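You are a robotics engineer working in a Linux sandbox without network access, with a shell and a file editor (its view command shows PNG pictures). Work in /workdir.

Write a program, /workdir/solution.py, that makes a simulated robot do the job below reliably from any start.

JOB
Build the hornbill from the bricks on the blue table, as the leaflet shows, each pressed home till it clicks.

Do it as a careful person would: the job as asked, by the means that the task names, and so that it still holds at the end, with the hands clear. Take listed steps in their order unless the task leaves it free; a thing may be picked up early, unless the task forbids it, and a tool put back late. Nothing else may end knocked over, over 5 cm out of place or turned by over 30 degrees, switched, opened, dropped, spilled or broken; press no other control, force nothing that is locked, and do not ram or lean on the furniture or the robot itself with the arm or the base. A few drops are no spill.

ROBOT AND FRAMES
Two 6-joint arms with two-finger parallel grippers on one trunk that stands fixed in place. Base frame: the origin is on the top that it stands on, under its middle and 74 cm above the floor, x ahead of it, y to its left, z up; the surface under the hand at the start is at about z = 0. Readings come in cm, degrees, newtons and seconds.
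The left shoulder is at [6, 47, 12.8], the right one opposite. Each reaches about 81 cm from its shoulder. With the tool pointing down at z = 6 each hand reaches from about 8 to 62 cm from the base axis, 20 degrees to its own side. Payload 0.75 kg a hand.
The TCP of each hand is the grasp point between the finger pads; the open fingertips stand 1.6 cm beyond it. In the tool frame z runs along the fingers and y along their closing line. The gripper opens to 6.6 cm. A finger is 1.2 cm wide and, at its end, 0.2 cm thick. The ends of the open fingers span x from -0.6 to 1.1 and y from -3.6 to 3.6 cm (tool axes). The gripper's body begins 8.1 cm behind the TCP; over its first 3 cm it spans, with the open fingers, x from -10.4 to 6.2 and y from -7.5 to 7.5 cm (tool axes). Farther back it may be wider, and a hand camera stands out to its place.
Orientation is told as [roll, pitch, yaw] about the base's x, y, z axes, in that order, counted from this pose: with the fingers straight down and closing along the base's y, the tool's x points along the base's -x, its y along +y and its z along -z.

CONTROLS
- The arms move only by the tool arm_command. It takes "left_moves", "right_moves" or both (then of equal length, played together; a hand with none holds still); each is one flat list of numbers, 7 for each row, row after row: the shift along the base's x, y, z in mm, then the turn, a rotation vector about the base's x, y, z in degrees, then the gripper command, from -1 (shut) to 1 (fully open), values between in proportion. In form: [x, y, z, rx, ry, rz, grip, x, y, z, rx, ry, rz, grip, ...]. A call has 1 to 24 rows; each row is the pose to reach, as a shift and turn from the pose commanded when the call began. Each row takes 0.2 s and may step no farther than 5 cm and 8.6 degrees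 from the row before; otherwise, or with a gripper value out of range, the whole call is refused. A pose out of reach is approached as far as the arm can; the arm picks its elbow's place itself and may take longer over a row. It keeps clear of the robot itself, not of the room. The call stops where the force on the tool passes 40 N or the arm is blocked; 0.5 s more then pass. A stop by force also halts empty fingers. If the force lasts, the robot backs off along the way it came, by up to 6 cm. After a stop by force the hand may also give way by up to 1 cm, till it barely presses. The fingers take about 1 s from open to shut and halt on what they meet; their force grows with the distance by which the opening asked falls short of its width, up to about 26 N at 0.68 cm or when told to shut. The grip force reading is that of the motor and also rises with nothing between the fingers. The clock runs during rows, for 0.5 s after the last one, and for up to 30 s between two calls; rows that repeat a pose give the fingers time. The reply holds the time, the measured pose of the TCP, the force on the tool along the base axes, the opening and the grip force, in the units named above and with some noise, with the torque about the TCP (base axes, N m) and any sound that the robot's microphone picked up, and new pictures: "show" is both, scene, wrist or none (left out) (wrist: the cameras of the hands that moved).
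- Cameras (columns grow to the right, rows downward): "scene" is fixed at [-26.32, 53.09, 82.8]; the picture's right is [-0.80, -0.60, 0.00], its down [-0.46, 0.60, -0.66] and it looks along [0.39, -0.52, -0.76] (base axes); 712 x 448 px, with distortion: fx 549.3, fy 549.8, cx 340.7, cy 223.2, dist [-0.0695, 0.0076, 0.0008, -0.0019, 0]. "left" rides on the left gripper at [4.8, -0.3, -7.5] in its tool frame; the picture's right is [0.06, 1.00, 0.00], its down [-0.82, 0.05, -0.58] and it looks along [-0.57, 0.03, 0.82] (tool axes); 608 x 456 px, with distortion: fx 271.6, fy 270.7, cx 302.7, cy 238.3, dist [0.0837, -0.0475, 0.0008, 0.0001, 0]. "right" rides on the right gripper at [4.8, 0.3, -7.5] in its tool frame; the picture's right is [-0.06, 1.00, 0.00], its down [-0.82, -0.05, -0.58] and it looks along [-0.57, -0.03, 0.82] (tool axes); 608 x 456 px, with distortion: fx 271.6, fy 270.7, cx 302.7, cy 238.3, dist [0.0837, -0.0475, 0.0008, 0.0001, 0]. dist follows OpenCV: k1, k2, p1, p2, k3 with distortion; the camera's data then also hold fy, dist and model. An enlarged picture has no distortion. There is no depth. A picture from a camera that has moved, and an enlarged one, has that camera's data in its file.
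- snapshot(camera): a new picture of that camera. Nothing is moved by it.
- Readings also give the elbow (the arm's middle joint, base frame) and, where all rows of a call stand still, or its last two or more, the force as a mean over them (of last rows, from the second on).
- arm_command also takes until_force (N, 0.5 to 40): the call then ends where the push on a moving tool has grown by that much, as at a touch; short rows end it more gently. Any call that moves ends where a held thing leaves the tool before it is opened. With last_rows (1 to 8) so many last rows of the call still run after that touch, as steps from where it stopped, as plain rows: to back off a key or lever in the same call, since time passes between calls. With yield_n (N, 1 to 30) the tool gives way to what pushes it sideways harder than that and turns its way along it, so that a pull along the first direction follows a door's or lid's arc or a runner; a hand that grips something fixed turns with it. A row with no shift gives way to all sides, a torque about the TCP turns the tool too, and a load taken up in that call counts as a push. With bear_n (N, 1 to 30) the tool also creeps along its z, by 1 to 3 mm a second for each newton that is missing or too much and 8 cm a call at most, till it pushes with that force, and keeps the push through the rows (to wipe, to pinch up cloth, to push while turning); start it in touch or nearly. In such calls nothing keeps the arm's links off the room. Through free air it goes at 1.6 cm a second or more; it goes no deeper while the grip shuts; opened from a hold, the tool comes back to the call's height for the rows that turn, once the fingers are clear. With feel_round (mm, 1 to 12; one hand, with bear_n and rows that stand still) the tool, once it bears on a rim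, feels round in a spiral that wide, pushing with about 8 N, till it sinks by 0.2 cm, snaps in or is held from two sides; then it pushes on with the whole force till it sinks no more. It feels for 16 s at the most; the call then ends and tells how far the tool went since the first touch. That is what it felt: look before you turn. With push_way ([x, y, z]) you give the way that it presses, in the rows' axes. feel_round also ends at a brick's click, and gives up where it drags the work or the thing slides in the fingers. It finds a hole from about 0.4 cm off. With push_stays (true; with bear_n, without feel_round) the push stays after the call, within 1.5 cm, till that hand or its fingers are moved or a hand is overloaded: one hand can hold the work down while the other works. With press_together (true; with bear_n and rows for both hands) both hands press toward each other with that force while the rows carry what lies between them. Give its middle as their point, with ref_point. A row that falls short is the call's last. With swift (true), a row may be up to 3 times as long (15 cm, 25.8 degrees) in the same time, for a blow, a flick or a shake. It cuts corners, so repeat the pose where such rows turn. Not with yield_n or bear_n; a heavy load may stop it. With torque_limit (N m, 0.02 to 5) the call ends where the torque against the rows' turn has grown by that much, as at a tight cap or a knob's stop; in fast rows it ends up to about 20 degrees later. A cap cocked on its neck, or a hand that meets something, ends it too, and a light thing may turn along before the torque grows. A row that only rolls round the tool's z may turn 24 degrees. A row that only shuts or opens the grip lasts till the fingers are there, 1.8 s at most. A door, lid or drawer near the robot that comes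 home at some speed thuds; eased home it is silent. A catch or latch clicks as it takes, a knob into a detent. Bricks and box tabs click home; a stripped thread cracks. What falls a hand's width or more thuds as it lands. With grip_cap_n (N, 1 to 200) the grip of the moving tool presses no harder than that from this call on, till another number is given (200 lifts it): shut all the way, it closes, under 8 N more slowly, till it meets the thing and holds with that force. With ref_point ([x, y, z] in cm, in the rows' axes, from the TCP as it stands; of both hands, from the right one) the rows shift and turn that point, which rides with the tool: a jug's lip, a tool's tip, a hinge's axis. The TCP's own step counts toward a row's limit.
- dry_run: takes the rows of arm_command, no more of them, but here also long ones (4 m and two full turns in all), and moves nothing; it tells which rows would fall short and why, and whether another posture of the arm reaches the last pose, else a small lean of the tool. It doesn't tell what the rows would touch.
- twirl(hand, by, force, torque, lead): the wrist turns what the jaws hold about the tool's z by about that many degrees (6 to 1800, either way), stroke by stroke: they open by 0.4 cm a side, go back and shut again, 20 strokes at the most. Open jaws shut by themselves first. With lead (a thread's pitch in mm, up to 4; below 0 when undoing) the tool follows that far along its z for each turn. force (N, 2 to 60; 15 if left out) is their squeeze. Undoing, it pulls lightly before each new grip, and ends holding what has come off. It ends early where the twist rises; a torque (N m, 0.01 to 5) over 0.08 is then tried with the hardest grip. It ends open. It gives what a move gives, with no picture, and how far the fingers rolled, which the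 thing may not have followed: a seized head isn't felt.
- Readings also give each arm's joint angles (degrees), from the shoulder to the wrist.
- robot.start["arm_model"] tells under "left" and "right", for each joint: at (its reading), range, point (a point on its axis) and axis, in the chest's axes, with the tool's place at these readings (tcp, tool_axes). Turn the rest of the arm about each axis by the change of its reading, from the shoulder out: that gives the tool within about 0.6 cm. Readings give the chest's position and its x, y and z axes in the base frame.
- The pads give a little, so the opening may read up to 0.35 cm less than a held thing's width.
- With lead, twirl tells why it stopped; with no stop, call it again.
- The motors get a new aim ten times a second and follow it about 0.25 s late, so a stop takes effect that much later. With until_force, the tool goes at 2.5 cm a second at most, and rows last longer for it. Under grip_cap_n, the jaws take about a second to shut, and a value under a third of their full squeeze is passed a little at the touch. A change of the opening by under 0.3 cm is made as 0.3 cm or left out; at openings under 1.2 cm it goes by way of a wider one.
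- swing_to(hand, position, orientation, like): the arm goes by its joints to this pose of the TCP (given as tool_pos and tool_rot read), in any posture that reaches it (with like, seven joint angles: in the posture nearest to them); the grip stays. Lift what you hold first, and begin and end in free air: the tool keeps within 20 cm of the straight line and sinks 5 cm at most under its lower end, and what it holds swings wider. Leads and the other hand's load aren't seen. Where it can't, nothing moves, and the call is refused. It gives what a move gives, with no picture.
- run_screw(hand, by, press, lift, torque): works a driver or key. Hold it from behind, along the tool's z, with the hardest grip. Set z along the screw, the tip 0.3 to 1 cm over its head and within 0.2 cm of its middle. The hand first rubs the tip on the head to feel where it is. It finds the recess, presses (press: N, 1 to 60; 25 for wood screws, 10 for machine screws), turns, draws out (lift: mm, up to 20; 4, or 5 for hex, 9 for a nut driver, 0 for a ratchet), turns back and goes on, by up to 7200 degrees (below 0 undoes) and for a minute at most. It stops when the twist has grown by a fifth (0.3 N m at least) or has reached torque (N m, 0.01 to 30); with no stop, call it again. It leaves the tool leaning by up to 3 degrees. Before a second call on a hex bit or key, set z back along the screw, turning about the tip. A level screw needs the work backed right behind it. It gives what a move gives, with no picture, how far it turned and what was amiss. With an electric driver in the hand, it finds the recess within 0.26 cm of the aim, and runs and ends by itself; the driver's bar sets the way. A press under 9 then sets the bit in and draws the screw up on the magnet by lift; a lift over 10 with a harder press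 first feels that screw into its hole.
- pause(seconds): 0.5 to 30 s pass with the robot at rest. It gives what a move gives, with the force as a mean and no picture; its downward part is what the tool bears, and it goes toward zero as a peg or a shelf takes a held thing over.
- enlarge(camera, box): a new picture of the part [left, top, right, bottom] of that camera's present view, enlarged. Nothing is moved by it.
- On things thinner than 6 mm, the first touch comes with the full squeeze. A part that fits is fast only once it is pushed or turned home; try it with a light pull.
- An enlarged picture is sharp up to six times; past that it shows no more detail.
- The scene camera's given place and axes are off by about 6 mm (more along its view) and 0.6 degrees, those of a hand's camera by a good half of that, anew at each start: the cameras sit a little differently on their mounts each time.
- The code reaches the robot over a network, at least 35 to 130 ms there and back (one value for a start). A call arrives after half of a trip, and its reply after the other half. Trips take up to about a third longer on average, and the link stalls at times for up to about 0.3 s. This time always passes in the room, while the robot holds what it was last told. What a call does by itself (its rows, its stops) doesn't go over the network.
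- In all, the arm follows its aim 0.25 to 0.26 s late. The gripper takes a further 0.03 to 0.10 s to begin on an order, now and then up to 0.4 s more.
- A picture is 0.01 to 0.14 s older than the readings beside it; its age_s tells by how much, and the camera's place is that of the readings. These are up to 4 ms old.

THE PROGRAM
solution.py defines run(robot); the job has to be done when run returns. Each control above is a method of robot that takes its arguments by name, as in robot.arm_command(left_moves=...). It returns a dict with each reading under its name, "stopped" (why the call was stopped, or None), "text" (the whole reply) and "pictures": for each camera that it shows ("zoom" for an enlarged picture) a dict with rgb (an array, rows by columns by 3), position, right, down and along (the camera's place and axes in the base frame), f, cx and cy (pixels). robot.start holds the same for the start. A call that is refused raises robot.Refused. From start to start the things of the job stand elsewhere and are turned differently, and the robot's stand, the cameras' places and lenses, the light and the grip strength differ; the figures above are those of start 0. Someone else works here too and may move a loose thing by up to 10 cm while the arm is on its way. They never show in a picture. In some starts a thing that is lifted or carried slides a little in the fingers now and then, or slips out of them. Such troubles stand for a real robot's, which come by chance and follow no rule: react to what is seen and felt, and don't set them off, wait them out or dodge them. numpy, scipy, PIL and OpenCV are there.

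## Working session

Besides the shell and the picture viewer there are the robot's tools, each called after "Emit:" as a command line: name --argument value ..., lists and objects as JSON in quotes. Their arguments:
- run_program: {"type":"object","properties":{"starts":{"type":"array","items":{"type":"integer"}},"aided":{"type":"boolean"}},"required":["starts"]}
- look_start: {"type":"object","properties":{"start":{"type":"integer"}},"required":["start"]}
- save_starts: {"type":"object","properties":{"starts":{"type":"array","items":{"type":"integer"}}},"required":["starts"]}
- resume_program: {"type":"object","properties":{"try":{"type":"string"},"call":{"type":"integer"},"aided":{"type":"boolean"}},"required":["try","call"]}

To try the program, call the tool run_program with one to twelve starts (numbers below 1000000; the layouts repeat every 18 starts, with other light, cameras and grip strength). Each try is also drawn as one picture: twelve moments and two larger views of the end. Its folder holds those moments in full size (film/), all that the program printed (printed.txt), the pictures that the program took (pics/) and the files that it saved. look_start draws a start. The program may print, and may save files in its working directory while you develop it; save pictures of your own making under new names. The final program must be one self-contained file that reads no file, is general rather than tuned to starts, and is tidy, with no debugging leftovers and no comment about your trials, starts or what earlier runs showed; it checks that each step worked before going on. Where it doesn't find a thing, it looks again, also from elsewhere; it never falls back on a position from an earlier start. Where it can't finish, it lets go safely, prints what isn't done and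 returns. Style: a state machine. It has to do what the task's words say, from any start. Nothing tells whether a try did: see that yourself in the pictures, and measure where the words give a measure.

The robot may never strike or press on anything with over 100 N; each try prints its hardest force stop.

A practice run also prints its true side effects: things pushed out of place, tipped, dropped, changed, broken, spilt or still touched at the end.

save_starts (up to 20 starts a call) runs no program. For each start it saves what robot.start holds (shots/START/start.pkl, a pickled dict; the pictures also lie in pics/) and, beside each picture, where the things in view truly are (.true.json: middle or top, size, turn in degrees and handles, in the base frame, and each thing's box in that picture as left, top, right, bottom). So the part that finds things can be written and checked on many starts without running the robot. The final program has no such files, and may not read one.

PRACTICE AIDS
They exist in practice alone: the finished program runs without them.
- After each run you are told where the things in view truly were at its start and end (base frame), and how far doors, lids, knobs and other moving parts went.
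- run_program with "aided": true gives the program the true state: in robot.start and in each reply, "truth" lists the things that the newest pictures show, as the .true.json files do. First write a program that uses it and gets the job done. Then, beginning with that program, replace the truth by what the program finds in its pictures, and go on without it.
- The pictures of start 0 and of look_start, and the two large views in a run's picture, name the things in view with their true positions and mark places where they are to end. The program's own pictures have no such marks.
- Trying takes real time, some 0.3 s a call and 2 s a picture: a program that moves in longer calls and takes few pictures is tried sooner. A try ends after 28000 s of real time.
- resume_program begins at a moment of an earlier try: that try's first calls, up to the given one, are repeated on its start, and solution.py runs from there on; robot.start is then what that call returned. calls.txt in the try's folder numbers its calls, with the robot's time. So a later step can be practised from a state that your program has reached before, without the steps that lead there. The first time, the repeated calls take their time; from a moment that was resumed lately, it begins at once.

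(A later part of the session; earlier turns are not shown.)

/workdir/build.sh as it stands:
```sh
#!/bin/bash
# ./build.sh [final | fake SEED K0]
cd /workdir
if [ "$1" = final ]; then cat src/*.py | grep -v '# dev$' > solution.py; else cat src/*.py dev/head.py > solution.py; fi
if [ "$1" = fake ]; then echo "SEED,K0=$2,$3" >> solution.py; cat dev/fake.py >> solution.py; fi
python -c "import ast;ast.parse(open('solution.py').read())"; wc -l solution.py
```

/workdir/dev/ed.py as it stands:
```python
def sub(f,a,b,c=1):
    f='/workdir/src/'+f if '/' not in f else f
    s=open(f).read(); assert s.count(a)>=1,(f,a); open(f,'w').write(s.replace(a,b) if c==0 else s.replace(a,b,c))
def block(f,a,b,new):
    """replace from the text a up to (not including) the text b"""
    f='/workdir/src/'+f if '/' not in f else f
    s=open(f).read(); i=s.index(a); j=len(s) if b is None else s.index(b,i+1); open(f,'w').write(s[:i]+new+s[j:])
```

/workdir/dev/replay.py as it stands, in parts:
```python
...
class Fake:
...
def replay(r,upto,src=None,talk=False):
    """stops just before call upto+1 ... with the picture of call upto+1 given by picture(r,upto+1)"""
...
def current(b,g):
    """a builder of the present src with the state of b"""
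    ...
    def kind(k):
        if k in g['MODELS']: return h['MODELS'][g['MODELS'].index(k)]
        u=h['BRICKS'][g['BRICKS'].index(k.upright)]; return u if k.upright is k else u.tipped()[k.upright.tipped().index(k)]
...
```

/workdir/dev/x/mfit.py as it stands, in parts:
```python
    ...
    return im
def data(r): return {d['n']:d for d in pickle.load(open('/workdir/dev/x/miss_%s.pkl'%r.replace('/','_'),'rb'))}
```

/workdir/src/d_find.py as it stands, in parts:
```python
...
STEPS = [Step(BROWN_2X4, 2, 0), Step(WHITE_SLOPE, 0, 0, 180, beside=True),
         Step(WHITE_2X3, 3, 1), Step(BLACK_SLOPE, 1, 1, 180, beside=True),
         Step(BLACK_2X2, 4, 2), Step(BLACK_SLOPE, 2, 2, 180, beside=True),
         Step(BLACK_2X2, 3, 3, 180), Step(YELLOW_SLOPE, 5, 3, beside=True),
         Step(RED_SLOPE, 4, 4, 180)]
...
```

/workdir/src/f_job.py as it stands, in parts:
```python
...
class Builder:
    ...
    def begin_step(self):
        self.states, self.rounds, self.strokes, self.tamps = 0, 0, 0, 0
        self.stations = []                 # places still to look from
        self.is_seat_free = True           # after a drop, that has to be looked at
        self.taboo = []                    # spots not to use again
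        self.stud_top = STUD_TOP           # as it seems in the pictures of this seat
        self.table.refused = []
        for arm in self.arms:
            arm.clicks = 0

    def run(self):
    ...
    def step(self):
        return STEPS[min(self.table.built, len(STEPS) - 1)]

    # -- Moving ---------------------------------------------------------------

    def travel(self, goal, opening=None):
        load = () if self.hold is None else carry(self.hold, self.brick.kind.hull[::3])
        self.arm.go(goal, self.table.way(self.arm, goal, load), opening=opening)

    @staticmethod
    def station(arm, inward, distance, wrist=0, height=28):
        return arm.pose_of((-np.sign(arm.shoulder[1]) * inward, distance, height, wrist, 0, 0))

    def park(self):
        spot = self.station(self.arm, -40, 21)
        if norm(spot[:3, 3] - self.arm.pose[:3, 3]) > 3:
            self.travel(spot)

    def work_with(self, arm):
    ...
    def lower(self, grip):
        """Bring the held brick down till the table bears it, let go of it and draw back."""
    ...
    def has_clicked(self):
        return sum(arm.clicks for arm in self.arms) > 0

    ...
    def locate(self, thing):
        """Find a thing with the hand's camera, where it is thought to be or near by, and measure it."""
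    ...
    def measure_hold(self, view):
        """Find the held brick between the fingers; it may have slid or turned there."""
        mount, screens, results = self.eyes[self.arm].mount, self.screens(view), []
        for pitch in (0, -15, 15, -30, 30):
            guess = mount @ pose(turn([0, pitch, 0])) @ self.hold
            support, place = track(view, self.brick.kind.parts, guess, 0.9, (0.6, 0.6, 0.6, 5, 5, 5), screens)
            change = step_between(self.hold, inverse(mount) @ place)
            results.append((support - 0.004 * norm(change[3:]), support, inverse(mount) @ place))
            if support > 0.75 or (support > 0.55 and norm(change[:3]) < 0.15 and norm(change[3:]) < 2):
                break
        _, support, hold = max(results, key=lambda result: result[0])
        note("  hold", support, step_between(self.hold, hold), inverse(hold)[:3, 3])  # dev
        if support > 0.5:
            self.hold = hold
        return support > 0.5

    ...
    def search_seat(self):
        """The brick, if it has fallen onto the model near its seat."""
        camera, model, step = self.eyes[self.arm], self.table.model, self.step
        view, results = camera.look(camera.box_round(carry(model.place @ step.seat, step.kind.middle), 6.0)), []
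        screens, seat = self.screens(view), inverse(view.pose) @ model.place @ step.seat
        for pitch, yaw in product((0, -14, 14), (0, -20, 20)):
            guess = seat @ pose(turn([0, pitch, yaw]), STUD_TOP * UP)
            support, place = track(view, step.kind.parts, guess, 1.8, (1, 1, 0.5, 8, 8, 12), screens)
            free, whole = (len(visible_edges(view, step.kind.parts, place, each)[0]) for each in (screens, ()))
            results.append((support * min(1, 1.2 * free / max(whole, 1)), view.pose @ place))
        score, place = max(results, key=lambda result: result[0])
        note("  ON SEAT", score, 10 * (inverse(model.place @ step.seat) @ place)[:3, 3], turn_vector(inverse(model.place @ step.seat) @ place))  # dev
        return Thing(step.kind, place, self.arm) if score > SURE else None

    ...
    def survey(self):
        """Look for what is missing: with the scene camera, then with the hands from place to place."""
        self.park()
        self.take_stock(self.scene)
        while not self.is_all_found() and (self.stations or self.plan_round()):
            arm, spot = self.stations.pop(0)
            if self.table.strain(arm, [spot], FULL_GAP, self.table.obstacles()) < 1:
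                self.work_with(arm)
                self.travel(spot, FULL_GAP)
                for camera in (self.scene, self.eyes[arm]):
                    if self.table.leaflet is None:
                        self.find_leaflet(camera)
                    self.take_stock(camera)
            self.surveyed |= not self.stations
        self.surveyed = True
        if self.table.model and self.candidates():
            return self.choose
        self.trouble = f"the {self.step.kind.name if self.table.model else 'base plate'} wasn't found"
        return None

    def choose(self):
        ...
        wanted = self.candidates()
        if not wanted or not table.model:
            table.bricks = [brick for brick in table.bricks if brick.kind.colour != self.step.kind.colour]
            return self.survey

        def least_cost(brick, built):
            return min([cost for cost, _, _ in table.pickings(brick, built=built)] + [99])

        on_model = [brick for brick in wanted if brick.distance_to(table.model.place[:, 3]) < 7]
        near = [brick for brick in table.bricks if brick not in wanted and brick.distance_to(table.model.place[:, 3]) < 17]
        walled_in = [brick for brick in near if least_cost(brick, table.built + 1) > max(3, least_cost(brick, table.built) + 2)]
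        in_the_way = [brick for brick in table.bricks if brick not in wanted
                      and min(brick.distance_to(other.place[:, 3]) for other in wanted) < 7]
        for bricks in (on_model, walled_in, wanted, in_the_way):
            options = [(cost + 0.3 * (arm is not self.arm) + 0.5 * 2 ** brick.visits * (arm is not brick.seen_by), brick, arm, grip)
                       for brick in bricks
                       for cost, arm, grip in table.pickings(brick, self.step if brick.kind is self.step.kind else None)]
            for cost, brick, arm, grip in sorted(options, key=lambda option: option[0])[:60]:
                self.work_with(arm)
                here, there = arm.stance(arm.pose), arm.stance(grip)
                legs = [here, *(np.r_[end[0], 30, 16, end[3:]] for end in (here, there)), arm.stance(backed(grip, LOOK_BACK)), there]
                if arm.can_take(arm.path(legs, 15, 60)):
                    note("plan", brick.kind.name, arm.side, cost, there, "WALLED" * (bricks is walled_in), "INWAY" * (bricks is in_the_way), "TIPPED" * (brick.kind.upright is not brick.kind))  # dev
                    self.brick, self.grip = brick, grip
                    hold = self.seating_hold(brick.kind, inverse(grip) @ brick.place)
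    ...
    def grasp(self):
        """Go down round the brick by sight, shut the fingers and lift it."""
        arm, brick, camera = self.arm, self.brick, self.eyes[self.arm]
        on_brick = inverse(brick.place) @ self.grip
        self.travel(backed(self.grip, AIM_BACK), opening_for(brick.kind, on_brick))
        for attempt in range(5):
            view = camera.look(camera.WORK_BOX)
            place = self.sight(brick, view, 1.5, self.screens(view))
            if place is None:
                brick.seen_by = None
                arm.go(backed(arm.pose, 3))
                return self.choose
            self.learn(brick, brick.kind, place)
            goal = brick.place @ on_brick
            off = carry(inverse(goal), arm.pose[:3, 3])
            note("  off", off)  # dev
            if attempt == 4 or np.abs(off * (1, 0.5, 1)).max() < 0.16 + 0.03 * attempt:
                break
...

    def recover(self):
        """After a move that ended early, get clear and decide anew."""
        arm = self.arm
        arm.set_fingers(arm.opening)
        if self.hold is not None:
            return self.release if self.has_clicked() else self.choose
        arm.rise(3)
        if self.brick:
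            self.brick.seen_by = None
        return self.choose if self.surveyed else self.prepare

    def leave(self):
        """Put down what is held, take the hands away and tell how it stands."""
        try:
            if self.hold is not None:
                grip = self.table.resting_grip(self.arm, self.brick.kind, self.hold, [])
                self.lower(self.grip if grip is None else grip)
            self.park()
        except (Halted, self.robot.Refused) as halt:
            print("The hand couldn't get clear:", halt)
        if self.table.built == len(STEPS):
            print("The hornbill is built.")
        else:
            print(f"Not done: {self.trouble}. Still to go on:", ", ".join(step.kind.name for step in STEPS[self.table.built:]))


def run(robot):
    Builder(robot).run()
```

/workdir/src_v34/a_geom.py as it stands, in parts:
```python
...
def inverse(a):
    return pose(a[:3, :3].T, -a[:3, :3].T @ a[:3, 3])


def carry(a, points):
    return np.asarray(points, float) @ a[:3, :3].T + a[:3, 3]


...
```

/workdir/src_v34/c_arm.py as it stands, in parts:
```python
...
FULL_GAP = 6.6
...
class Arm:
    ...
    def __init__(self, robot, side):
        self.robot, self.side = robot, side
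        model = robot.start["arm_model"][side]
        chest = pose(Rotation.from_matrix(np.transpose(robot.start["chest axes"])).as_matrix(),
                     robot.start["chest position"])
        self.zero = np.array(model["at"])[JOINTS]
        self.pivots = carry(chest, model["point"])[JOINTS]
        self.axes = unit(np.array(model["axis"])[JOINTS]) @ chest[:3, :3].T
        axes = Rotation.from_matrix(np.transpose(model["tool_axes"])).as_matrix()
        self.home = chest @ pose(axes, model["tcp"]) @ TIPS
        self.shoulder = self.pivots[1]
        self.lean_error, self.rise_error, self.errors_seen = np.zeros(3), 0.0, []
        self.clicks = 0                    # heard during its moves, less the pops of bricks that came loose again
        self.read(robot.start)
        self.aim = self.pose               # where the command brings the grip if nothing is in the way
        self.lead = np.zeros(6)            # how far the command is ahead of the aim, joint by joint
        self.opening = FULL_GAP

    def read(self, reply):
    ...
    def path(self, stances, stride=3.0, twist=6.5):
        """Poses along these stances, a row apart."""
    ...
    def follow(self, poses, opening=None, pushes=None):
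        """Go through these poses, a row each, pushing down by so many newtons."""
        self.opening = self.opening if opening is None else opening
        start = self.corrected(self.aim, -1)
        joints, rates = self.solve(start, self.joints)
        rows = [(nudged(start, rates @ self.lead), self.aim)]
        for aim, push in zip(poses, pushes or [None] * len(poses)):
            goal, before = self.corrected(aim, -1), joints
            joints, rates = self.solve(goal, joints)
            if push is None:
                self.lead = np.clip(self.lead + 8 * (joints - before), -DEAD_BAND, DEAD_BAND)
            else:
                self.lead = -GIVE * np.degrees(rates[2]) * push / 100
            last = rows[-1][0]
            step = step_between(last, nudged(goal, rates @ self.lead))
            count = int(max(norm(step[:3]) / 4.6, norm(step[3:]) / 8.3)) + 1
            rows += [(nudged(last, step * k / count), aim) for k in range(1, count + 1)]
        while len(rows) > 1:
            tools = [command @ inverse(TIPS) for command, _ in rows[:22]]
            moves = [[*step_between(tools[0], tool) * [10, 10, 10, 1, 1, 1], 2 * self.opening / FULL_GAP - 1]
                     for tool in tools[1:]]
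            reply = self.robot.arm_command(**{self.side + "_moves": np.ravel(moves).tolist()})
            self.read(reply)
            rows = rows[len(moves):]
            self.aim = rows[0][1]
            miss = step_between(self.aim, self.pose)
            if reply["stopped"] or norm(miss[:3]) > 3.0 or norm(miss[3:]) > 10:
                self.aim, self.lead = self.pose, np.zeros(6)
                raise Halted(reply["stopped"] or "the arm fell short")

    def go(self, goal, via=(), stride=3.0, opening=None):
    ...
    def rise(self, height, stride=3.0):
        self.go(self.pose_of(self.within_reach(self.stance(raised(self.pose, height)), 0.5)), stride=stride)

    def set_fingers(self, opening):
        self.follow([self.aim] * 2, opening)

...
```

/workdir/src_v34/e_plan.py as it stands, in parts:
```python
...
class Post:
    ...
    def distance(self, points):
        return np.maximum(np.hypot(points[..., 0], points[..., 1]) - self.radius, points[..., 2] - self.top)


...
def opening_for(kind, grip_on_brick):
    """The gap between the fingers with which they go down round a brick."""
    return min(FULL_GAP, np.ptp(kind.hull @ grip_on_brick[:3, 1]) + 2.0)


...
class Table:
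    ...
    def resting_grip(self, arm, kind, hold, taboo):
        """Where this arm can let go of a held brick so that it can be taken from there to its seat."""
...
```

```bash
cd /workdir && for s in 136 137; do echo "== $s"; python dev/sum.py 36 $s | grep 'HALT\|back_off' | sed 's/(fake slip: the held thing left the tool)/(fake)/g; s/(row [0-9]* ([a-z]* hand): the force on the tool passed its limit[ at]*)/(force)/g' | cut -c1-700; done; echo; grep -H 'ON SEAT' runs/036_*/log.txt | sed 's/runs.036_//; s/.log.txt//' | awk '$5>0.6' | cut -c1-110
```

```text
== 136
[210] step 4: <bla2x2s/L 4.80> app gr PUT@227 <bla2x2s/R 2.20> app gr fit. HALT@264(fake) DROP@264 vm view_seat gr fit. back_off. PUT@286 ! pop@291 vm app gr fit. back_off. PUT@322 vm app gr fit. back_off. PUT@357 vm app gr fit... pr. H0.78/-0.45 NOCLICK TAMP@401 ! pop, click@406 H0.82/-0.98 NOCLICK TAMP@413 H0.82/-0.71 NOCLICK TAMP@425 H0.79/-0.69 NOCLICK
[437] step 5: <bla2x2b/L 4.80> app gr PUT@454 <bla2x2b/R 2.16> app gr fit. HALT@487(fake) DROP@487 vm view_seat gr fit. back_off. PUT@513 vm SURV@527 vm app gr app gr app SURV@581 <bla2x2b/RT 0.82> app gr PUT@623 <bla2x2b/R 0.50> app gr fit... pr. H0.76/-0.26 TAMP@661 click30 H0.78/-0.38
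[670] step 6: <bla2x2s/L 4.80> app gr PUT@689 <bla2x2s/R 1.87> app gr fit. HALT@724(fake) DROP@724 vm view_seat gr fit... pr. H0.77/-0.11 TAMP@753 click30 H0.76/-0.83
[762] step 7: <bla2x2b/L 4.80> app gr PUT@778 <bla2x2b/R 1.85> app gr fit. HALT@815(fake) DROP@815 vm view_seat TAMP@821 click30 H0.73/-0.43
[830] step 8: <yel2x3s/R 0.50> app gr fit. HALT@853(fake) DROP@853 vm view_seat look_round <yel2x3s/RT 6.19> app gr PUT@876 <yel2x3s/R 0.50> app <yel2x3s/RT 3.67> gr PUT@898 <yel2x3s/R 0.50> app gr fit... pr click10. H0.81/-0.19 TAMP@931 click30 H0.80/0.16
[940] step 9: <red2x2s/L 4.80> app gr PUT@956 <red2x2s/R 2.04> app gr fit HALT@990(fake) DROP@990 vm view_seat look_round SURV@999 <red2x2s/L 4.80> app gr PUT@1026 <red2x2s/R 0.80> app gr fit..... pr. H0.82/-0.10 NOCLICK TAMP@1070 click30 H0.85/-0.19
== 137
[0] step 1: prep SURV@6 <bro2x4b/R 4.80> app gr PUT@91 <bro2x4b/L 1.56> vm app gr fit. HALT@127(fake) DROP@127 vm view_seat gr fit... pr click25. H0.80/-0.21 TAMP@163 click30 H0.81/-0.22
[172] step 2: <whi2x2s/L 0.50> app gr fit. HALT@197(fake) DROP@197 vm view_seat look_round app gr fit... pr click15. H0.84/0.34 TAMP@236 click30 H0.85/0.20
[245] step 3: <whi2x3b/R 6.79> app gr app SURV@266 app gr PUT@304 <whi2x3b/L 0.80> app gr fit HALT@337(fake) DROP@337 vm view_seat gr fit... pr ! click, pop@363. H0.84/0.34 NOCLICK TAMP@367 ! click, pop, click@372 click30 H0.86/0.07
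[376] step 4: <bla2x2s/L 0.50> app gr fit HALT@396(fake) DROP@396 vm view_seat look_round app gr fit..... pr click10. H0.81/-0.24 TAMP@441 click30 H0.88/-0.53
[450] step 5: <bla2x2b/L 0.50> app gr fit HALT@469(fake) DROP@469 vm view_seat look_round app gr fit... pr click15 ! pop@504. H0.86/0.13 NOCLICK TAMP@508 click30 H0.85/-0.10
[517] step 6: <bla2x2s/L 2.24> app gr fit ! thud@535 HALT@537(fake) DROP@537 vm view_seat gr fit. back_off. PUT@559 HALT@563(force) REC@563 PUT@564 HALT@568(force) REC@568 PUT@569 vm SURV@583 vm app SURV@648 <bla2x2s/RT 3.34> app gr PUT@673 <bla2x2s/L 0.80> app gr fit........ pr. H0.78/0.03 NOCLICK TAMP@728 click30 H0.75/-0.48
[737] step 7: <bla2x2b/R 4.80> app gr PUT@755 <bla2x2b/L 0.80> app gr fit. HALT@787(fake) DROP@787 vm view_seat look_round <bla2x2b/LT 4.61> app gr PUT@816 <bla2x2b/L 0.50> app <bla2x2b/LT 0.20> gr PUT@837 <bla2x2b/L 0.50> app gr fit... pr. H0.82/-0.26 NOCLICK TAMP@877 click30 H0.80/-1.03
[886] step 8: <yel2x3s/R 4.80> app gr PUT@903 <yel2x3s/L 1.58> app gr fit. HALT@936(fake) DROP@936 vm view_seat look_round app gr fit... pr click15. H0.80/-0.13 TAMP@975 click30 H0.82/0.18
[984] step 9: <red2x2s/L 0.50> app gr fit HALT@1003(fake) DROP@1003 vm view_seat look_round <red2x2s/LT 3.75> app gr PUT@1029 <red2x2s/L 0.50> app <red2x2s/LT 1.72> gr app gr PUT@1060 <red2x2s/L 0.50> app gr fit... pr ! click, pop@1094. H0.80/-0.12 NOCLICK TAMP@1098 click30 H0.79/-0.39

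start128: 491   ON SEAT 0.91 [-2.26 -10.44 3.58] [0.81 -0.84 -18.97]
start129: 519   ON SEAT 0.88 [0.87 3.57 3.30] [-0.41 -0.40 -6.66]
start130: 508   ON SEAT 0.92 [-2.17 0.63 3.98] [-0.36 0.05 -2.33]
start131: 240   ON SEAT 0.68 [16.70 0.86 -18.52] [0.03 -0.39 -0.00]
start131: 396   ON SEAT 0.93 [0.21 -0.23 2.96] [0.61 -0.64 6.64]
start131: 480   ON SEAT 0.96 [14.11 -0.68 2.85] [0.32 -0.25 2.05]
start131: 573   ON SEAT 0.94 [0.86 2.40 2.46] [-0.44 -0.31 -4.25]
start131: 777   ON SEAT 0.95 [-1.24 -0.49 3.38] [-0.64 2.09 -0.10]
start132: 248   ON SEAT 0.91 [14.19 0.97 4.67] [-0.23 -21.15 -0.00]
start132: 307   ON SEAT 0.93 [0.83 0.68 2.92] [-1.22 0.79 -1.00]
start132: 376   ON SEAT 0.87 [15.13 0.57 -17.26] [0.02 -0.13 -0.12]
start133: 603   ON SEAT 0.95 [-5.53 7.82 3.91] [-1.33 0.24 -0.36]
start134: 232   ON SEAT 0.73 [0.86 0.47 -18.12] [-0.02 0.20 -0.32]
start134: 253   ON SEAT 0.76 [0.47 0.77 -17.97] [0.10 0.31 -0.21]
start135: 403   ON SEAT 0.89 [1.87 3.43 2.62] [-0.92 0.03 1.13]
start135: 576   ON SEAT 0.88 [-1.46 3.39 3.39] [-0.69 -1.15 -32.59]
start136: 270   ON SEAT 0.84 [16.01 1.11 -17.20] [-0.37 -0.49 0.01]
start136: 493   ON SEAT 0.76 [0.21 1.73 -16.84] [0.58 0.17 0.12]
start136: 730   ON SEAT 0.91 [8.18 0.72 1.93] [0.17 -0.41 -6.10]
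start136: 821   ON SEAT 0.80 [0.82 1.11 1.93] [0.87 -1.58 -0.21]
start137: 133   ON SEAT 0.87 [1.70 2.64 3.25] [-0.95 0.38 1.62]
start137: 343   ON SEAT 0.88 [3.70 3.14 4.19] [-0.50 0.20 -11.16]
start137: 543   ON SEAT 0.73 [12.77 -4.12 -11.75] [-4.83 1.06 -1.98]
start137:1009   ON SEAT 0.58 [13.53 2.73 2.11] [2.94 -14.89 0.24]
```

```bash
cd /workdir && sed -n 75,146p src/a_geom.py
```

```text
PITCH, BRICK_H, PLATE_H, LIP_H = 1.6, 1.92, 0.64, 0.66
STUD_R, HOLE_R, STUD_H, PLAY = 0.462, 0.296, 0.42, 0.02
WALL, TUBE_R, BORE_R = 0.28, 0.64, 0.46


class Solid:
    """A convex side profile (x, z) drawn out along y, with hollow studs on top and tubes below."""

    def __init__(self, profile, half_width, studs=(), tubes=(), step=0.16):
        profile = np.array(profile, float)
        self.studs = np.array(studs, float).reshape(-1, 2)
        self.top = profile[:, 1].max()
        self.half = np.array([np.abs(profile[:, 0]).max(), half_width])
        self.corners = np.array([(x, y, z) for x, z in profile for y in (-half_width, half_width)])
        normals, offsets, lines = [(0, 1, 0), (0, -1, 0)], [half_width] * 2, []
        for (x0, z0), (x1, z1) in zip(profile, np.roll(profile, -1, axis=0)):
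            normals.append(unit([z1 - z0, 0, x0 - x1]))
            offsets.append(normals[-1] @ (x0, 0, z0))
            lines.append(((x0, -half_width, z0), (x0, half_width, z0)))
            lines += [((x0, y, z0), (x1, y, z1)) for y in (-half_width, half_width)]
        self.normals, self.offsets = np.array(normals, float), np.array(offsets)
        if len(tubes):
            inner = np.array([(1, 1, 0), (1, -1, 0), (-1, -1, 0), (-1, 1, 0)]) * np.r_[self.half - WALL, 0]
            lines += zip(inner, np.roll(inner, 1, axis=0))
        points, tangents = [], []
        for a, b in np.array(lines):
            count = max(1, round(norm(b - a) / step))
            points.append(a + np.outer((np.arange(count) + 0.5) / count, b - a))
            tangents.append(np.tile(unit(b - a), (count, 1)))
        rims = [(x, y, self.top + z, radius) for x, y in self.studs
                for radius, z in ((STUD_R, STUD_H), (HOLE_R, STUD_H), (STUD_R, 0.0))]
        for x, y, z, radius in rims + [(x, 0, 0, radius) for x in tubes for radius in (TUBE_R, BORE_R)]:
            a = np.linspace(0, 2 * np.pi, round(2 * np.pi * radius / step), endpoint=False)
            points.append(np.c_[x + radius * np.cos(a), y + radius * np.sin(a), 0 * a + z])
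            tangents.append(np.c_[-np.sin(a), np.cos(a), 0 * a])
        self.points, self.tangents = np.concatenate(points), np.concatenate(tangents)
        self.hull = np.concatenate([self.corners] + [rim[::2] for rim in points[len(lines):][:len(rims):3]])

    def distance(self, points):
        """How far points (in this solid's frame) lie outside it and its studs, at the least."""
        studs = STUD_H * (self.normals[:, 2] > 0.99) * (len(self.studs) > 0)
        return (points @ self.normals.T - self.offsets - studs).max(-1)

    def hides(self, points, eye, grow=-0.012):
        """Which points (in this solid's frame) it hides from the eye."""
        rays = eye - points
        room = self.offsets + grow - points @ self.normals.T
        rate = rays @ self.normals.T
        rate[np.abs(rate) < 1e-9] = 1e-9
        t = room / rate
        hidden = np.where(rate < 0, t, 0).max(1).clip(0) < np.where(rate > 0, t, 1).min(1).clip(None, 1)
        if len(self.studs):
            rise = np.where(np.abs(rays[:, 2]) < 1e-9, 1e-9, rays[:, 2])
            ends = (np.array([[self.top], [self.top + STUD_H + grow]]) - points[:, 2]) / rise
            t0, t1 = ends.min(0).clip(0), ends.max(0).clip(None, 1)
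            pick = np.flatnonzero((t0 < t1) & ~hidden)
            flat = rays[pick, None, :2]
            away = self.studs[None] - points[pick, None, :2]
            t = (away * flat).sum(2) / np.maximum((flat ** 2).sum(2), 1e-9)
            t = np.clip(t, t0[pick, None], t1[pick, None])
            hidden[pick] = (((away - t[..., None] * flat) ** 2).sum(2) < (STUD_R + grow) ** 2).any(1)
        return hidden


def brick_solid(long, wide=2, height=BRICK_H, sloped=False, underside=False):
    """Its origin is the middle of its foot; a slope falls toward +x from one row of studs."""
    x, y = long * PITCH / 2 - PLAY, wide * PITCH / 2 - PLAY
    top = [(x, LIP_H), (PITCH - x, height)] if sloped else [(x, height)]
    studs = [((i - (long - 1) / 2) * PITCH, (j - (wide - 1) / 2) * PITCH)
             for i in range(1 if sloped else long) for j in range(wide)]
    tubes = [(i - long / 2) * PITCH for i in range(1, long) if underside]
    return Solid([(-x, 0), (x, 0), *top, (-x, height)], y, studs, tubes)
```

```bash
cd /workdir && python - <<'E'
import sys; sys.path.insert(0,'dev')
from ed import *
f='f_job.py'
sub('e_plan.py','''    @staticmethod
    def room(''','''    def is_built_in(self, kind, place):
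        """Whether a brick at this place would be inside the model: then it is one of the model's own."""
        middle = carry(inverse(self.model.place) @ place, kind.middle)
        return any(solid.distance(carry(inverse(seat), middle)) < 0 for solid, seat in self.model.kind.parts[1:])

    @staticmethod
    def room(''')
sub(f,'''            results.append((support * min(1, 1.2 * free / max(whole, 1)), view.pose @ place))
''','''            is_loose = not self.table.is_built_in(step.kind, view.pose @ place)
            results.append((is_loose * support * min(1, 1.2 * free / max(whole, 1)), view.pose @ place))
''')
sub(f,'''            if place is None:
                brick.seen_by = None''','''            if place is None or self.table.is_built_in(brick.kind, place):
                brick.seen_by = None''')
sub(f,'''        on_model = [brick for brick''','''        def change_cost(brick, arm):       # it grows, so that the arms don't take turns for ever
            looks = 2 ** brick.visits * (arm is not brick.seen_by) + (2 ** self.turns - 1) * (arm is not table.model.seen_by)
            return 0.3 * (arm is not self.arm) + 0.5 * looks

        on_model = [brick for brick''')
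sub(f,'''            options = [(cost + 0.3 * (arm is not self.arm) + 0.5 * 2 ** brick.visits * (arm is not brick.seen_by), brick, arm, grip)
                       for brick in bricks
''','''            options = [(cost + change_cost(brick, arm), brick, arm, grip) for brick in bricks
''')
sub(f,'''        self.travel(spot, FULL_GAP)
        if self.locate(model):''','''        self.travel(spot, FULL_GAP)
        self.turns += model.seen_by in self.arms
        if self.locate(model):''')
sub(f,'''        self.stations = []                 # places''','''        self.turns = 0                     # how often one arm has taken the model over from the other
        self.stations = []                 # places''')
sub('c_arm.py','''        self.read(robot.start)
''','''        self.stops = 0                     # moves that were stopped since it last took a brick
        self.read(robot.start)
''')
sub('c_arm.py','''                self.aim, self.lead = self.pose, np.zeros(6)
''','''                self.aim, self.lead = self.pose, np.zeros(6)
                self.stops += bool(reply["stopped"])
''')
sub(f,'''        self.hold = hold
        self.table.bricks.remove(brick)''','''        self.hold, arm.stops = hold, 0
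        self.table.bricks.remove(brick)''')
block(f,'''    def recover(self):''','''def run(robot):''','''    def recover(self):
        """After a move that ended early, get clear and decide anew."""
        arm = self.arm
        arm.set_fingers(arm.opening)
        if self.hold is not None and self.has_clicked():
            return self.release
        if self.hold is not None and arm.stops >= 2:       # what it is caught on isn't forced again
            self.let_go()
            self.table.model.seen_by = None
            return self.dropped
        if self.hold is not None:
            return self.choose
        arm.rise(3)
        if self.brick:
            self.brick.seen_by = None
        return self.choose if self.surveyed else self.prepare

    # -- The end --------------------------------------------------------------

    def unload(self):
        if self.hold is not None and not self.has_clicked():
            grip = self.table.resting_grip(self.arm, self.brick.kind, self.hold, [])
            self.lower(self.grip if grip is None else grip)

    def let_go(self):
        if self.hold is not None:
            opening, self.hold = opening_for(self.brick.kind, inverse(self.hold)), None
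            self.arm.set_fingers(opening)
            self.arm.rise(3.2, stride=1.0)

    def leave(self):
        """Put down what is held, take the hands away and tell how it stands."""
        for action in (self.unload, self.let_go, self.park):
            try:
                action()
            except (Halted, self.robot.Refused) as halt:
                print("On the way out:", halt)
        if self.table.built == len(STEPS):
            print("The hornbill is built.")
        else:
            print(f"Not done: {self.trouble}. Still to go on:", ", ".join(step.kind.name for step in STEPS[self.table.built:]))


''')
E
cat > dev/x/t2.py <<'E'
import sys,time; sys.path.insert(0,'/workdir/dev')
from replay import *
for r,n in eval(sys.argv[1]):
    g,b,fk=replay(r,n-1); h,nb=current(b,g); print(r,n,nb.search_seat() is not None,flush=True)
E
export OMP_NUM_THREADS=1 OPENBLAS_NUM_THREADS=1; python dev/x/t2.py "[('36/132',376),('36/134',232),('36/132',248)]" 2>&1 | tail -8 & python dev/x/t2.py "[('36/136',270),('36/137',543)]" 2>&1 | tail -6; wait
```

```text
    270   ON SEAT 0.49 [1.38 0.63 2.24] [ 0.17 10.17  0.29]
36/136 270 False
    543   ON SEAT 0.51 [13.94 -8.8   3.34] [ -0.94 -15.03  -3.42]
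36/137 543 False
    376   ON SEAT 0.45 [-1.68 13.6  -1.88] [  5.54 -17.16  -0.06]
36/132 376 False
    232   ON SEAT 0.36 [-2.28  8.28  1.07] [ 7.35 10.84 24.5 ]
36/134 232 False
    248   ON SEAT 0.91 [14.19  0.97  4.67] [ -0.23 -21.15  -0.  ]
36/132 248 True
```

```bash
cd /workdir && ./build.sh fake 2 8
```

```text
1979 solution.py
```

Emit:
run_program --starts '[129,132,134,136,137,138,139,140,141,142]'

```text
start 129: the program ran to its end; ended at 1186 s after 934 calls; force stops 0; side effects: none; picture: runs/037_start129/film.png
truly, at the start (base frame, cm): green base plate middle [19.3, 4.5, 0.5], turned 37.0 degrees; brown two-by-four brick middle [14.0, -22.7, 1.2], turned -155.0 degrees; white two-by-two sloped brick middle [8.4, -6.8, 1.2], turned -141.0 degrees; white two-by-three brick middle [24.7, -7.7, 1.2], turned 99.0 degrees; black two-by-two sloped brick middle [4.9, 34.1, 1.2], turned 54.0 degrees; black two-by-two brick middle [7.1, 9.4, 1.2], turned 59.0 degrees; black two-by-two sloped brick middle [34.1, 16.4, 1.2], turned -147.0 degrees; black two-by-two brick middle [3.5, -27.0, 1.2], turned 142.0 degrees; yellow two-by-three sloped brick middle [18.6, -32.3, 1.2], turned 48.0 degrees; red two-by-two sloped brick middle [-1.8, 11.7, 1.2], turned 72.0 degrees; leaflet middle [45.8, -10.6, 13.3], turned -86.0 degrees
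truly, at the end (base frame, cm): green base plate middle [18.7, 4.4, 0.5], turned 38.0 degrees; brown two-by-four brick middle [18.7, 4.4, 1.8], turned -142.0 degrees; white two-by-two sloped brick middle [14.9, 1.4, 1.8], turned -142.0 degrees; white two-by-three brick middle [19.3, 4.9, 3.7], turned 38.0 degrees; black two-by-two sloped brick middle [4.9, 34.1, 1.2], turned 54.0 degrees; black two-by-two brick middle [7.1, 9.4, 1.2], turned 59.0 degrees; black two-by-two sloped brick middle [16.2, 2.4, 3.7], turned -142.0 degrees; black two-by-two brick middle [20.0, 5.4, 5.7], turned 128.0 degrees; yellow two-by-three sloped brick middle [18.6, -32.3, 1.2], turned 48.0 degrees; red two-by-two sloped brick middle [-1.8, 11.7, 1.2], turned 72.0 degrees
Not done: the black 2x2 slope took too many tries. Still to go on: black 2x2 slope, black 2x2 brick, yellow 2x3 slope, red 2x2 slope
real 1804 cpu 405 strokes 28 halts 1

start 132: the program ran to its end; ended at 1003 s after 790 calls; force stops 2, the hardest at 41 N; side effects: none; picture: runs/037_start132/film.png
truly, at the start (base frame, cm): green base plate middle [29.8, -4.7, 0.5], turned -10.0 degrees; brown two-by-four brick middle [22.2, -36.5, 1.2], turned 127.0 degrees; white two-by-two sloped brick middle [34.4, -16.2, 1.2], turned 95.0 degrees; white two-by-three brick middle [26.3, -21.0, 1.2], turned -166.0 degrees; black two-by-two sloped brick middle [27.8, 26.4, 1.2], turned 126.0 degrees; black two-by-two brick middle [24.4, 7.9, 1.2], turned -43.0 degrees; black two-by-two sloped brick middle [15.6, -6.8, 1.2], turned 20.0 degrees; black two-by-two brick middle [17.9, 2.3, 1.2], turned 107.0 degrees; yellow two-by-three sloped brick middle [13.7, -26.9, 1.2], turned -11.0 degrees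; red two-by-two sloped brick middle [8.6, -10.8, 1.2], turned -117.0 degrees; leaflet middle [53.6, -11.5, 13.3], turned -99.0 degrees
truly, at the end (base frame, cm): green base plate middle [27.4, -10.2, 0.5], turned -9.0 degrees; brown two-by-four brick middle [27.4, -10.2, 1.8], turned 171.0 degrees; white two-by-two sloped brick middle [32.1, -11.0, 1.8], turned -9.0 degrees; white two-by-three brick middle [26.6, -10.1, 3.7], turned 171.0 degrees; black two-by-two sloped brick middle [28.9, -10.5, 5.7], turned -9.0 degrees; black two-by-two brick middle [27.4, -10.3, 7.6], turned -9.0 degrees; black two-by-two sloped brick middle [30.5, -10.8, 3.7], turned -9.0 degrees; black two-by-two brick middle [25.8, -10.0, 5.7], turned -99.0 degrees; yellow two-by-three sloped brick middle [23.4, -9.6, 7.6], turned 171.0 degrees; red two-by-two sloped brick middle [25.8, -10.0, 9.5], turned -9.0 degrees
The hornbill is built.
real 1334 cpu 130 strokes 41 halts 7

start 134: the program ran to its end; ended at 1119 s after 886 calls; force stops 0; side effects: none; picture: runs/037_start134/film.png
truly, at the start (base frame, cm): green base plate middle [26.1, 9.5, 0.5], turned -88.0 degrees; brown two-by-four brick middle [24.6, -31.7, 1.2], turned -32.0 degrees; white two-by-two sloped brick middle [21.9, 26.1, 1.2], turned -47.0 degrees; white two-by-three brick middle [12.4, -0.4, 1.2], turned -135.0 degrees; black two-by-two sloped brick middle [21.0, -9.9, 1.2], turned 126.0 degrees; black two-by-two brick middle [33.2, 19.6, 1.2], turned 144.0 degrees; black two-by-two sloped brick middle [35.2, 31.8, 1.2], turned -102.0 degrees; black two-by-two brick middle [36.7, -32.9, 1.2], turned 104.0 degrees; yellow two-by-three sloped brick middle [26.4, -23.0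, 1.2], turned -98.0 degrees; red two-by-two sloped brick middle [14.2, 14.3, 1.2], turned 3.0 degrees; leaflet middle [58.9, 2.0, 13.3], turned -78.0 degrees
truly, at the end (base frame, cm): green base plate middle [24.2, 12.9, 0.5], turned -90.0 degrees; brown two-by-four brick middle [24.2, 12.9, 1.8], turned -90.0 degrees; white two-by-two sloped brick middle [24.1, 8.1, 1.8], turned -90.0 degrees; white two-by-three brick middle [24.2, 13.7, 3.7], turned -90.0 degrees; black two-by-two sloped brick middle [24.2, 11.3, 5.7], turned -91.0 degrees; black two-by-two sloped brick middle [24.1, 9.7, 3.7], turned -91.0 degrees; black two-by-two brick middle [24.2, 12.9, 7.6], turned -1.0 degrees; yellow two-by-three sloped brick middle [24.2, 16.9, 7.6], turned 89.0 degrees; red two-by-two sloped brick middle [24.2, 14.5, 9.5], turned -91.0 degrees
The hornbill is built.
real 1415 cpu 125 strokes 44 halts 5

start 136: the program ran to its end; ended at 1173 s after 898 calls; force stops 0; side effects: none; picture: runs/037_start136/film.png
truly, at the start (base frame, cm): green base plate middle [19.1, -8.2, 0.5], turned 20.0 degrees; brown two-by-four brick middle [19.5, -29.4, 1.2], turned 45.0 degrees; white two-by-two sloped brick middle [29.1, 2.8, 1.2], turned -97.0 degrees; white two-by-three brick middle [38.6, 0.1, 1.2], turned -76.0 degrees; black two-by-two sloped brick middle [32.3, 24.2, 1.2], turned 45.0 degrees; black two-by-two brick middle [24.4, 43.4, 1.2], turned -76.0 degrees; black two-by-two sloped brick middle [29.7, 9.1, 1.2], turned 31.0 degrees; black two-by-two brick middle [21.6, 15.0, 1.2], turned -44.0 degrees; yellow two-by-three sloped brick middle [16.6, 1.7, 1.2], turned -174.0 degrees; red two-by-two sloped brick middle [24.5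, 27.6, 1.2], turned -41.0 degrees; leaflet middle [58.0, 10.0, 13.3], turned -85.0 degrees
truly, at the end (base frame, cm): green base plate middle [18.0, -11.5, 0.5], turned 22.0 degrees; brown two-by-four brick middle [17.9, -11.5, 1.8], turned 22.0 degrees; white two-by-two sloped brick middle [13.5, -13.3, 1.8], turned -158.0 degrees; white two-by-three brick middle [18.7, -11.2, 3.7], turned -158.0 degrees; black two-by-two sloped brick middle [16.5, -12.1, 5.7], turned -158.0 degrees; black two-by-two brick middle [19.4, -10.9, 5.7], turned -158.0 degrees; black two-by-two sloped brick middle [15.0, -12.7, 3.7], turned -158.0 degrees; black two-by-two brick middle [17.9, -11.5, 7.6], turned -158.0 degrees; yellow two-by-three sloped brick middle [21.6, -10.0, 7.6], turned 22.0 degrees; red two-by-two sloped brick middle [19.4, -10.9, 9.5], turned -158.0 degrees
The hornbill is built.
real 1522 cpu 137 strokes 41 halts 6

start 137: the program ran to its end; ended at 1078 s after 928 calls; force stops 0; side effects: none; picture: runs/037_start137/film.png
truly, at the start (base frame, cm): green base plate middle [27.4, 9.2, 0.5], turned 6.0 degrees; brown two-by-four brick middle [18.4, -21.5, 1.2], turned -105.0 degrees; white two-by-two sloped brick middle [30.6, 22.3, 1.2], turned 41.0 degrees; white two-by-three brick middle [45.7, -25.6, 1.2], turned -27.0 degrees; black two-by-two sloped brick middle [30.3, 45.2, 1.2], turned -80.0 degrees; black two-by-two brick middle [5.6, 12.9, 1.2], turned -15.0 degrees; black two-by-two sloped brick middle [30.4, -0.8, 1.2], turned -6.0 degrees; black two-by-two brick middle [18.5, -13.5, 1.2], turned -151.0 degrees; yellow two-by-three sloped brick middle [33.8, -19.4, 1.2], turned -56.0 degrees; red two-by-two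 sloped brick middle [17.2, 31.3, 1.2], turned -45.0 degrees; leaflet middle [53.9, 0.4, 13.3], turned -86.0 degrees
truly, at the end (base frame, cm): green base plate middle [27.5, 10.9, 0.5], turned 3.0 degrees; brown two-by-four brick middle [27.5, 10.9, 1.8], turned -177.0 degrees; white two-by-two sloped brick middle [22.7, 10.6, 1.8], turned -177.0 degrees; white two-by-three brick middle [28.3, 10.9, 3.7], turned -177.0 degrees; black two-by-two sloped brick middle [16.4, 10.3, 1.2], turned 179.0 degrees; black two-by-two brick middle [19.8, 11.2, 1.6], turned 7.0 degrees; black two-by-two sloped brick middle [24.3, 10.7, 3.7], turned -177.0 degrees; black two-by-two brick middle [29.1, 11.0, 5.7], turned -177.0 degrees; red two-by-two sloped brick middle [17.2, 31.3, 1.2], turned -45.0 degrees
Not done: the black 2x2 slope wasn't found. Still to go on: black 2x2 slope, black 2x2 brick, yellow 2x3 slope, red 2x2 slope
real 1600 cpu 256 strokes 38 halts 5

start 138: the program ran to its end; ended at 1144 s after 886 calls; force stops 0; side effects: none; picture: runs/037_start138/film.png
truly, at the start (base frame, cm): green base plate middle [16.5, 20.6, 0.5], turned -78.0 degrees; brown two-by-four brick middle [34.1, -29.0, 1.2], turned -100.0 degrees; white two-by-two sloped brick middle [36.0, -1.6, 1.2], turned -97.0 degrees; white two-by-three brick middle [8.1, -14.1, 1.2], turned 55.0 degrees; black two-by-two sloped brick middle [32.4, 26.2, 1.2], turned -109.0 degrees; black two-by-two brick middle [14.7, 4.5, 1.2], turned 164.0 degrees; black two-by-two sloped brick middle [21.7, 1.7, 1.2], turned 17.0 degrees; black two-by-two brick middle [11.9, -34.8, 1.2], turned 7.0 degrees; yellow two-by-three sloped brick middle [23.2, -28.0, 1.2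], turned 35.0 degrees; red two-by-two sloped brick middle [15.8, -11.6, 1.2], turned -149.0 degrees; leaflet middle [52.2, -13.0, 13.3], turned -91.0 degrees
truly, at the end (base frame, cm): green base plate middle [15.4, 23.4, 0.5], turned -82.0 degrees; brown two-by-four brick middle [15.4, 23.4, 1.8], turned 98.0 degrees; white two-by-three brick middle [15.3, 24.2, 3.7], turned 98.0 degrees; red two-by-two sloped brick middle [15.8, -11.6, 1.2], turned -149.0 degrees
Not done: the yellow 2x3 slope wasn't found. Still to go on: yellow 2x3 slope, red 2x2 slope
real 1705 cpu 301 strokes 37 halts 2

start 139: the program ran to its end; ended at 1113 s after 858 calls; force stops 3, the hardest at 42 N; side effects: none; picture: runs/037_start139/film.png
truly, at the start (base frame, cm): green base plate middle [31.7, -4.4, 0.5], turned 176.0 degrees; brown two-by-four brick middle [15.1, -26.3, 1.2], turned 121.0 degrees; white two-by-two sloped brick middle [14.4, 13.9, 1.2], turned 9.0 degrees; white two-by-three brick middle [18.4, -8.8, 1.2], turned -90.0 degrees; black two-by-two sloped brick middle [19.9, 0.2, 1.2], turned 161.0 degrees; black two-by-two brick middle [24.2, 9.7, 1.2], turned -2.0 degrees; black two-by-two sloped brick middle [14.9, 22.7, 1.2], turned -6.0 degrees; black two-by-two brick middle [26.5, -21.4, 1.2], turned 174.0 degrees; yellow two-by-three sloped brick middle [9.3, -13.8, 1.2], turned -24.0 degrees; red two-by-two sloped brick middle [11.4, 4.3, 1.2], turned -26.0 degrees; leaflet middle [57.1, -17.4, 13.3], turned -92.0 degrees
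truly, at the end (base frame, cm): green base plate middle [30.3, -6.1, 0.5], turned 176.0 degrees; brown two-by-four brick middle [30.3, -6.1, 1.8], turned -4.0 degrees; white two-by-two sloped brick middle [25.5, -5.7, 1.8], turned 176.0 degrees; white two-by-three brick middle [31.1, -6.1, 3.7], turned 176.0 degrees; black two-by-two sloped brick middle [27.1, -5.8, 3.7], turned 176.0 degrees; black two-by-two brick middle [30.3, -6.1, 7.6], turned 176.0 degrees; black two-by-two sloped brick middle [28.7, -6.0, 5.7], turned 176.0 degrees; black two-by-two brick middle [31.9, -6.2, 5.7], turned 86.0 degrees; yellow two-by-three sloped brick middle [34.3, -6.4, 7.6], turned -4.0 degrees; red two-by-two sloped brick middle [31.9, -6.2, 9.5], turned 176.0 degrees
The hornbill is built.
real 1414 cpu 129 strokes 47 halts 4

start 140: the program ran to its end; ended at 1204 s after 961 calls; force stops 0; side effects: none; picture: runs/037_start140/film.png
truly, at the start (base frame, cm): green base plate middle [38.3, 12.4, 0.5], turned -166.0 degrees; brown two-by-four brick middle [10.4, -23.8, 1.2], turned 89.0 degrees; white two-by-two sloped brick middle [24.1, -7.7, 1.2], turned -70.0 degrees; white two-by-three brick middle [27.7, -28.2, 1.2], turned -25.0 degrees; black two-by-two sloped brick middle [31.6, 43.8, 1.2], turned 113.0 degrees; black two-by-two brick middle [40.3, 23.8, 1.2], turned -99.0 degrees; black two-by-two sloped brick middle [15.7, 21.0, 1.2], turned -43.0 degrees; black two-by-two brick middle [16.7, -7.7, 1.2], turned 163.0 degrees; yellow two-by-three sloped brick middle [27.7, -20.1, 1.2], turned -47.0 degrees; red two-by-two sloped brick middle [16.1, 14.0, 1.2], turned 112.0 degrees; leaflet middle [60.0, 6.3, 13.3], turned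 -95.0 degrees
truly, at the end (base frame, cm): green base plate middle [35.1, 14.3, 0.5], turned -165.0 degrees; brown two-by-four brick middle [35.1, 14.3, 1.8], turned 15.0 degrees; white two-by-two sloped brick middle [30.4, 13.1, 1.8], turned -165.0 degrees; black two-by-two sloped brick middle [32.0, 13.5, 3.7], turned -165.0 degrees; black two-by-two sloped brick middle [33.5, 13.9, 5.7], turned -165.0 degrees; black two-by-two brick middle [35.1, 14.3, 7.6], turned 105.0 degrees; yellow two-by-three sloped brick middle [38.9, 15.3, 7.6], turned 14.0 degrees; red two-by-two sloped brick middle [10.0, 3.9, 0.6], turned 118.0 degrees
Not done: the red 2x2 slope can't be reached. Still to go on: red 2x2 slope
real 1672 cpu 238 strokes 45 halts 8

start 141: the program ran to its end; ended at 1022 s after 760 calls; force stops 0; side effects: none; picture: runs/037_start141/film.png
truly, at the start (base frame, cm): green base plate middle [31.3, 0.2, 0.5], turned -100.0 degrees; brown two-by-four brick middle [35.6, -42.8, 1.2], turned -118.0 degrees; white two-by-two sloped brick middle [21.1, 4.2, 1.2], turned -114.0 degrees; white two-by-three brick middle [26.9, -39.9, 1.2], turned 175.0 degrees; black two-by-two sloped brick middle [23.6, 22.2, 1.2], turned -107.0 degrees; black two-by-two brick middle [14.7, 9.7, 1.2], turned -98.0 degrees; black two-by-two sloped brick middle [25.8, 13.5, 1.2], turned -167.0 degrees; black two-by-two brick middle [21.8, -16.5, 1.2], turned -32.0 degrees; yellow two-by-three sloped brick middle [16.3, -10.1, 1.2], turned 156.0 degrees; red two-by-two sloped brick middle [41.7, 10.3, 1.2], turned -140.0 degrees; leaflet middle [53.1, -19.8, 13.3], turned -97.0 degrees
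truly, at the end (base frame, cm): green base plate middle [29.4, 4.1, 0.5], turned -100.0 degrees; brown two-by-four brick middle [29.4, 4.1, 1.8], turned 80.0 degrees; white two-by-two sloped brick middle [28.6, -0.6, 1.8], turned -100.0 degrees; white two-by-three brick middle [29.5, 4.9, 3.7], turned -100.0 degrees; black two-by-two sloped brick middle [28.8, 1.0, 3.7], turned -100.0 degrees; black two-by-two brick middle [29.7, 5.7, 5.7], turned 170.0 degrees; black two-by-two sloped brick middle [29.1, 2.5, 5.7], turned -100.0 degrees; black two-by-two brick middle [43.5, 6.2, 1.7], turned 158.0 degrees; yellow two-by-three sloped brick middle [16.3, -10.1, 1.2], turned 156.0 degrees; red two-by-two sloped brick middle [41.8, 10.4, 1.2], turned -138.0 degrees
Not done: the black 2x2 brick wasn't found. Still to go on: black 2x2 brick, yellow 2x3 slope, red 2x2 slope
real 1559 cpu 298 strokes 32 halts 3

start 142: the program ran to its end; ended at 1369 s after 1102 calls; force stops 0; side effects: none; picture: runs/037_start142/film.png
truly, at the start (base frame, cm): green base plate middle [14.6, -9.8, 0.5], turned 116.0 degrees; brown two-by-four brick middle [24.7, -29.9, 1.2], turned -22.0 degrees; white two-by-two sloped brick middle [8.5, 3.1, 1.2], turned 82.0 degrees; white two-by-three brick middle [2.3, -31.6, 1.2], turned -86.0 degrees; black two-by-two sloped brick middle [1.6, 20.2, 1.2], turned 104.0 degrees; black two-by-two brick middle [13.3, 27.3, 1.2], turned 128.0 degrees; black two-by-two sloped brick middle [27.1, 3.0, 1.2], turned -117.0 degrees; black two-by-two brick middle [27.5, -6.5, 1.2], turned 170.0 degrees; yellow two-by-three sloped brick middle [0.7, -24.6, 1.2], turned 126.0 degrees; red two-by-two sloped brick middle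 [5.1, 28.6, 1.2], turned -144.0 degrees; leaflet middle [48.0, -8.9, 13.3], turned -103.0 degrees
truly, at the end (base frame, cm): green base plate middle [13.6, -17.0, 0.5], turned 121.0 degrees; brown two-by-four brick middle [13.6, -17.0, 1.8], turned -59.0 degrees; white two-by-two sloped brick middle [16.1, -21.1, 1.8], turned -59.0 degrees; white two-by-three brick middle [13.2, -16.3, 3.7], turned -59.0 degrees; black two-by-two sloped brick middle [14.5, -18.3, 5.7], turned -59.0 degrees; black two-by-two brick middle [13.6, -17.0, 7.6], turned 31.0 degrees; black two-by-two sloped brick middle [15.3, -19.7, 3.7], turned -59.0 degrees; black two-by-two brick middle [12.8, -15.6, 5.7], turned -149.0 degrees; yellow two-by-three sloped brick middle [11.6, -13.5, 7.6], turned 121.0 degrees; red two-by-two sloped brick middle [12.8, -15.6, 9.5], turned -59.0 degrees
The hornbill is built.
real 1781 cpu 192 strokes 59 halts 8
```

```bash
cd /workdir && ./build.sh && grep -c FAKE runs/037_*/log.txt | sed 's/runs.037_//; s/.log.txt//' | tr '\n' ' '
```

```text
1947 solution.py
start129:1 start132:7 start134:5 start136:6 start137:5 start138:2 start139:4 start140:8 start141:3 start142:8 
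```

```bash
cd /workdir && for s in 129 137 138 140 141; do echo "== $s"; python dev/sum.py 37 $s | tail -2 | sed 's/(fake slip: the held thing left the tool)/(fake)/g' | cut -c1-700; done
```

```text
== 129
[239] step 5: <bla2x2b/R 1.19> vm app gr fit HALT@265(fake) DROP@265 vm view_seat <bla2x2b/L 2.30> vm app gr fit.... pr. fit.... pr. H0.90/0.06 NOCLICK TAMP@323 click30 H0.88/-0.08
[332] step 6: SURV@343 app SURV@607 app SURV@625 app SURV@642 app SURV@660 app SURV@679 app SURV@697 app SURV@715 app SURV@733 app SURV@752 app SURV@770 app SURV@789 app SURV@806 app SURV@824 app SURV@840 app SURV@858 app SURV@875 app SURV@894 app SURV@912 app
== 137
[467] step 5: <bla2x2b/L 0.50> app gr fit HALT@486(fake) DROP@486 vm view_seat look_round SURV@496 <bla2x2b/R 4.80> app gr PUT@619 <bla2x2b/L 1.95> app gr fit... pr click15. H0.86/-0.13 TAMP@658 click30 H0.84/-0.31
[667] step 6: <bla2x2s/L 6.73> app SURV@675 app SURV@802 gr app SURV@918
== 138
[420] step 7: <bla2x2b/R 5.73> app gr PUT@439 <bla2x2b/L 0.80> app gr fit. HALT@472(fake) DROP@472 vm view_seat gr fit... pr. fit.... pr. H0.89/0.54 NOCLICK TAMP@520 click30 H0.87/-1.10
[529] step 8: <yel2x3s/R 4.80> app gr PUT@549 <yel2x3s/L 0.80> app gr fit HALT@579(fake) DROP@579 vm view_seat look_round SURV@590 SURV@616 SURV@646 SURV@672 SURV@748 SURV@783 SURV@805 SURV@826
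== 140
[677] step 8: <yel2x3s/R 4.80> app gr PUT@694 <yel2x3s/L 1.04> app gr fit. HALT@727(fake) DROP@727 vm view_seat look_round app gr fit.... pr. H0.86/-0.38 NOCLICK TAMP@766 click30 H0.85/-0.50
[775] step 9: <red2x2s/L 2.50> app gr fit HALT@793(fake) DROP@793 vm view_seat look_round SURV@801 SURV@812 <red2x2s/LT 5.45> app
== 141
[321] step 6: <bla2x2s/L 2.25> app gr fit HALT@340(fake) DROP@340 vm view_seat gr fit... pr click20. H0.88/-0.59 TAMP@374 click30 H0.88/-0.70
[383] step 7: <bla2x2b/R 4.80> app gr PUT@400 <bla2x2b/L 0.80> app gr fit. HALT@436(fake) DROP@436 vm view_seat TAMP@442 H0.33/-17.87 NOCLICK H0.27/-17.87 NOCLICK DROP@457 vm view_seat look_round <bla2x2s/LT 4.79> app SURV@476 app SURV@732
```

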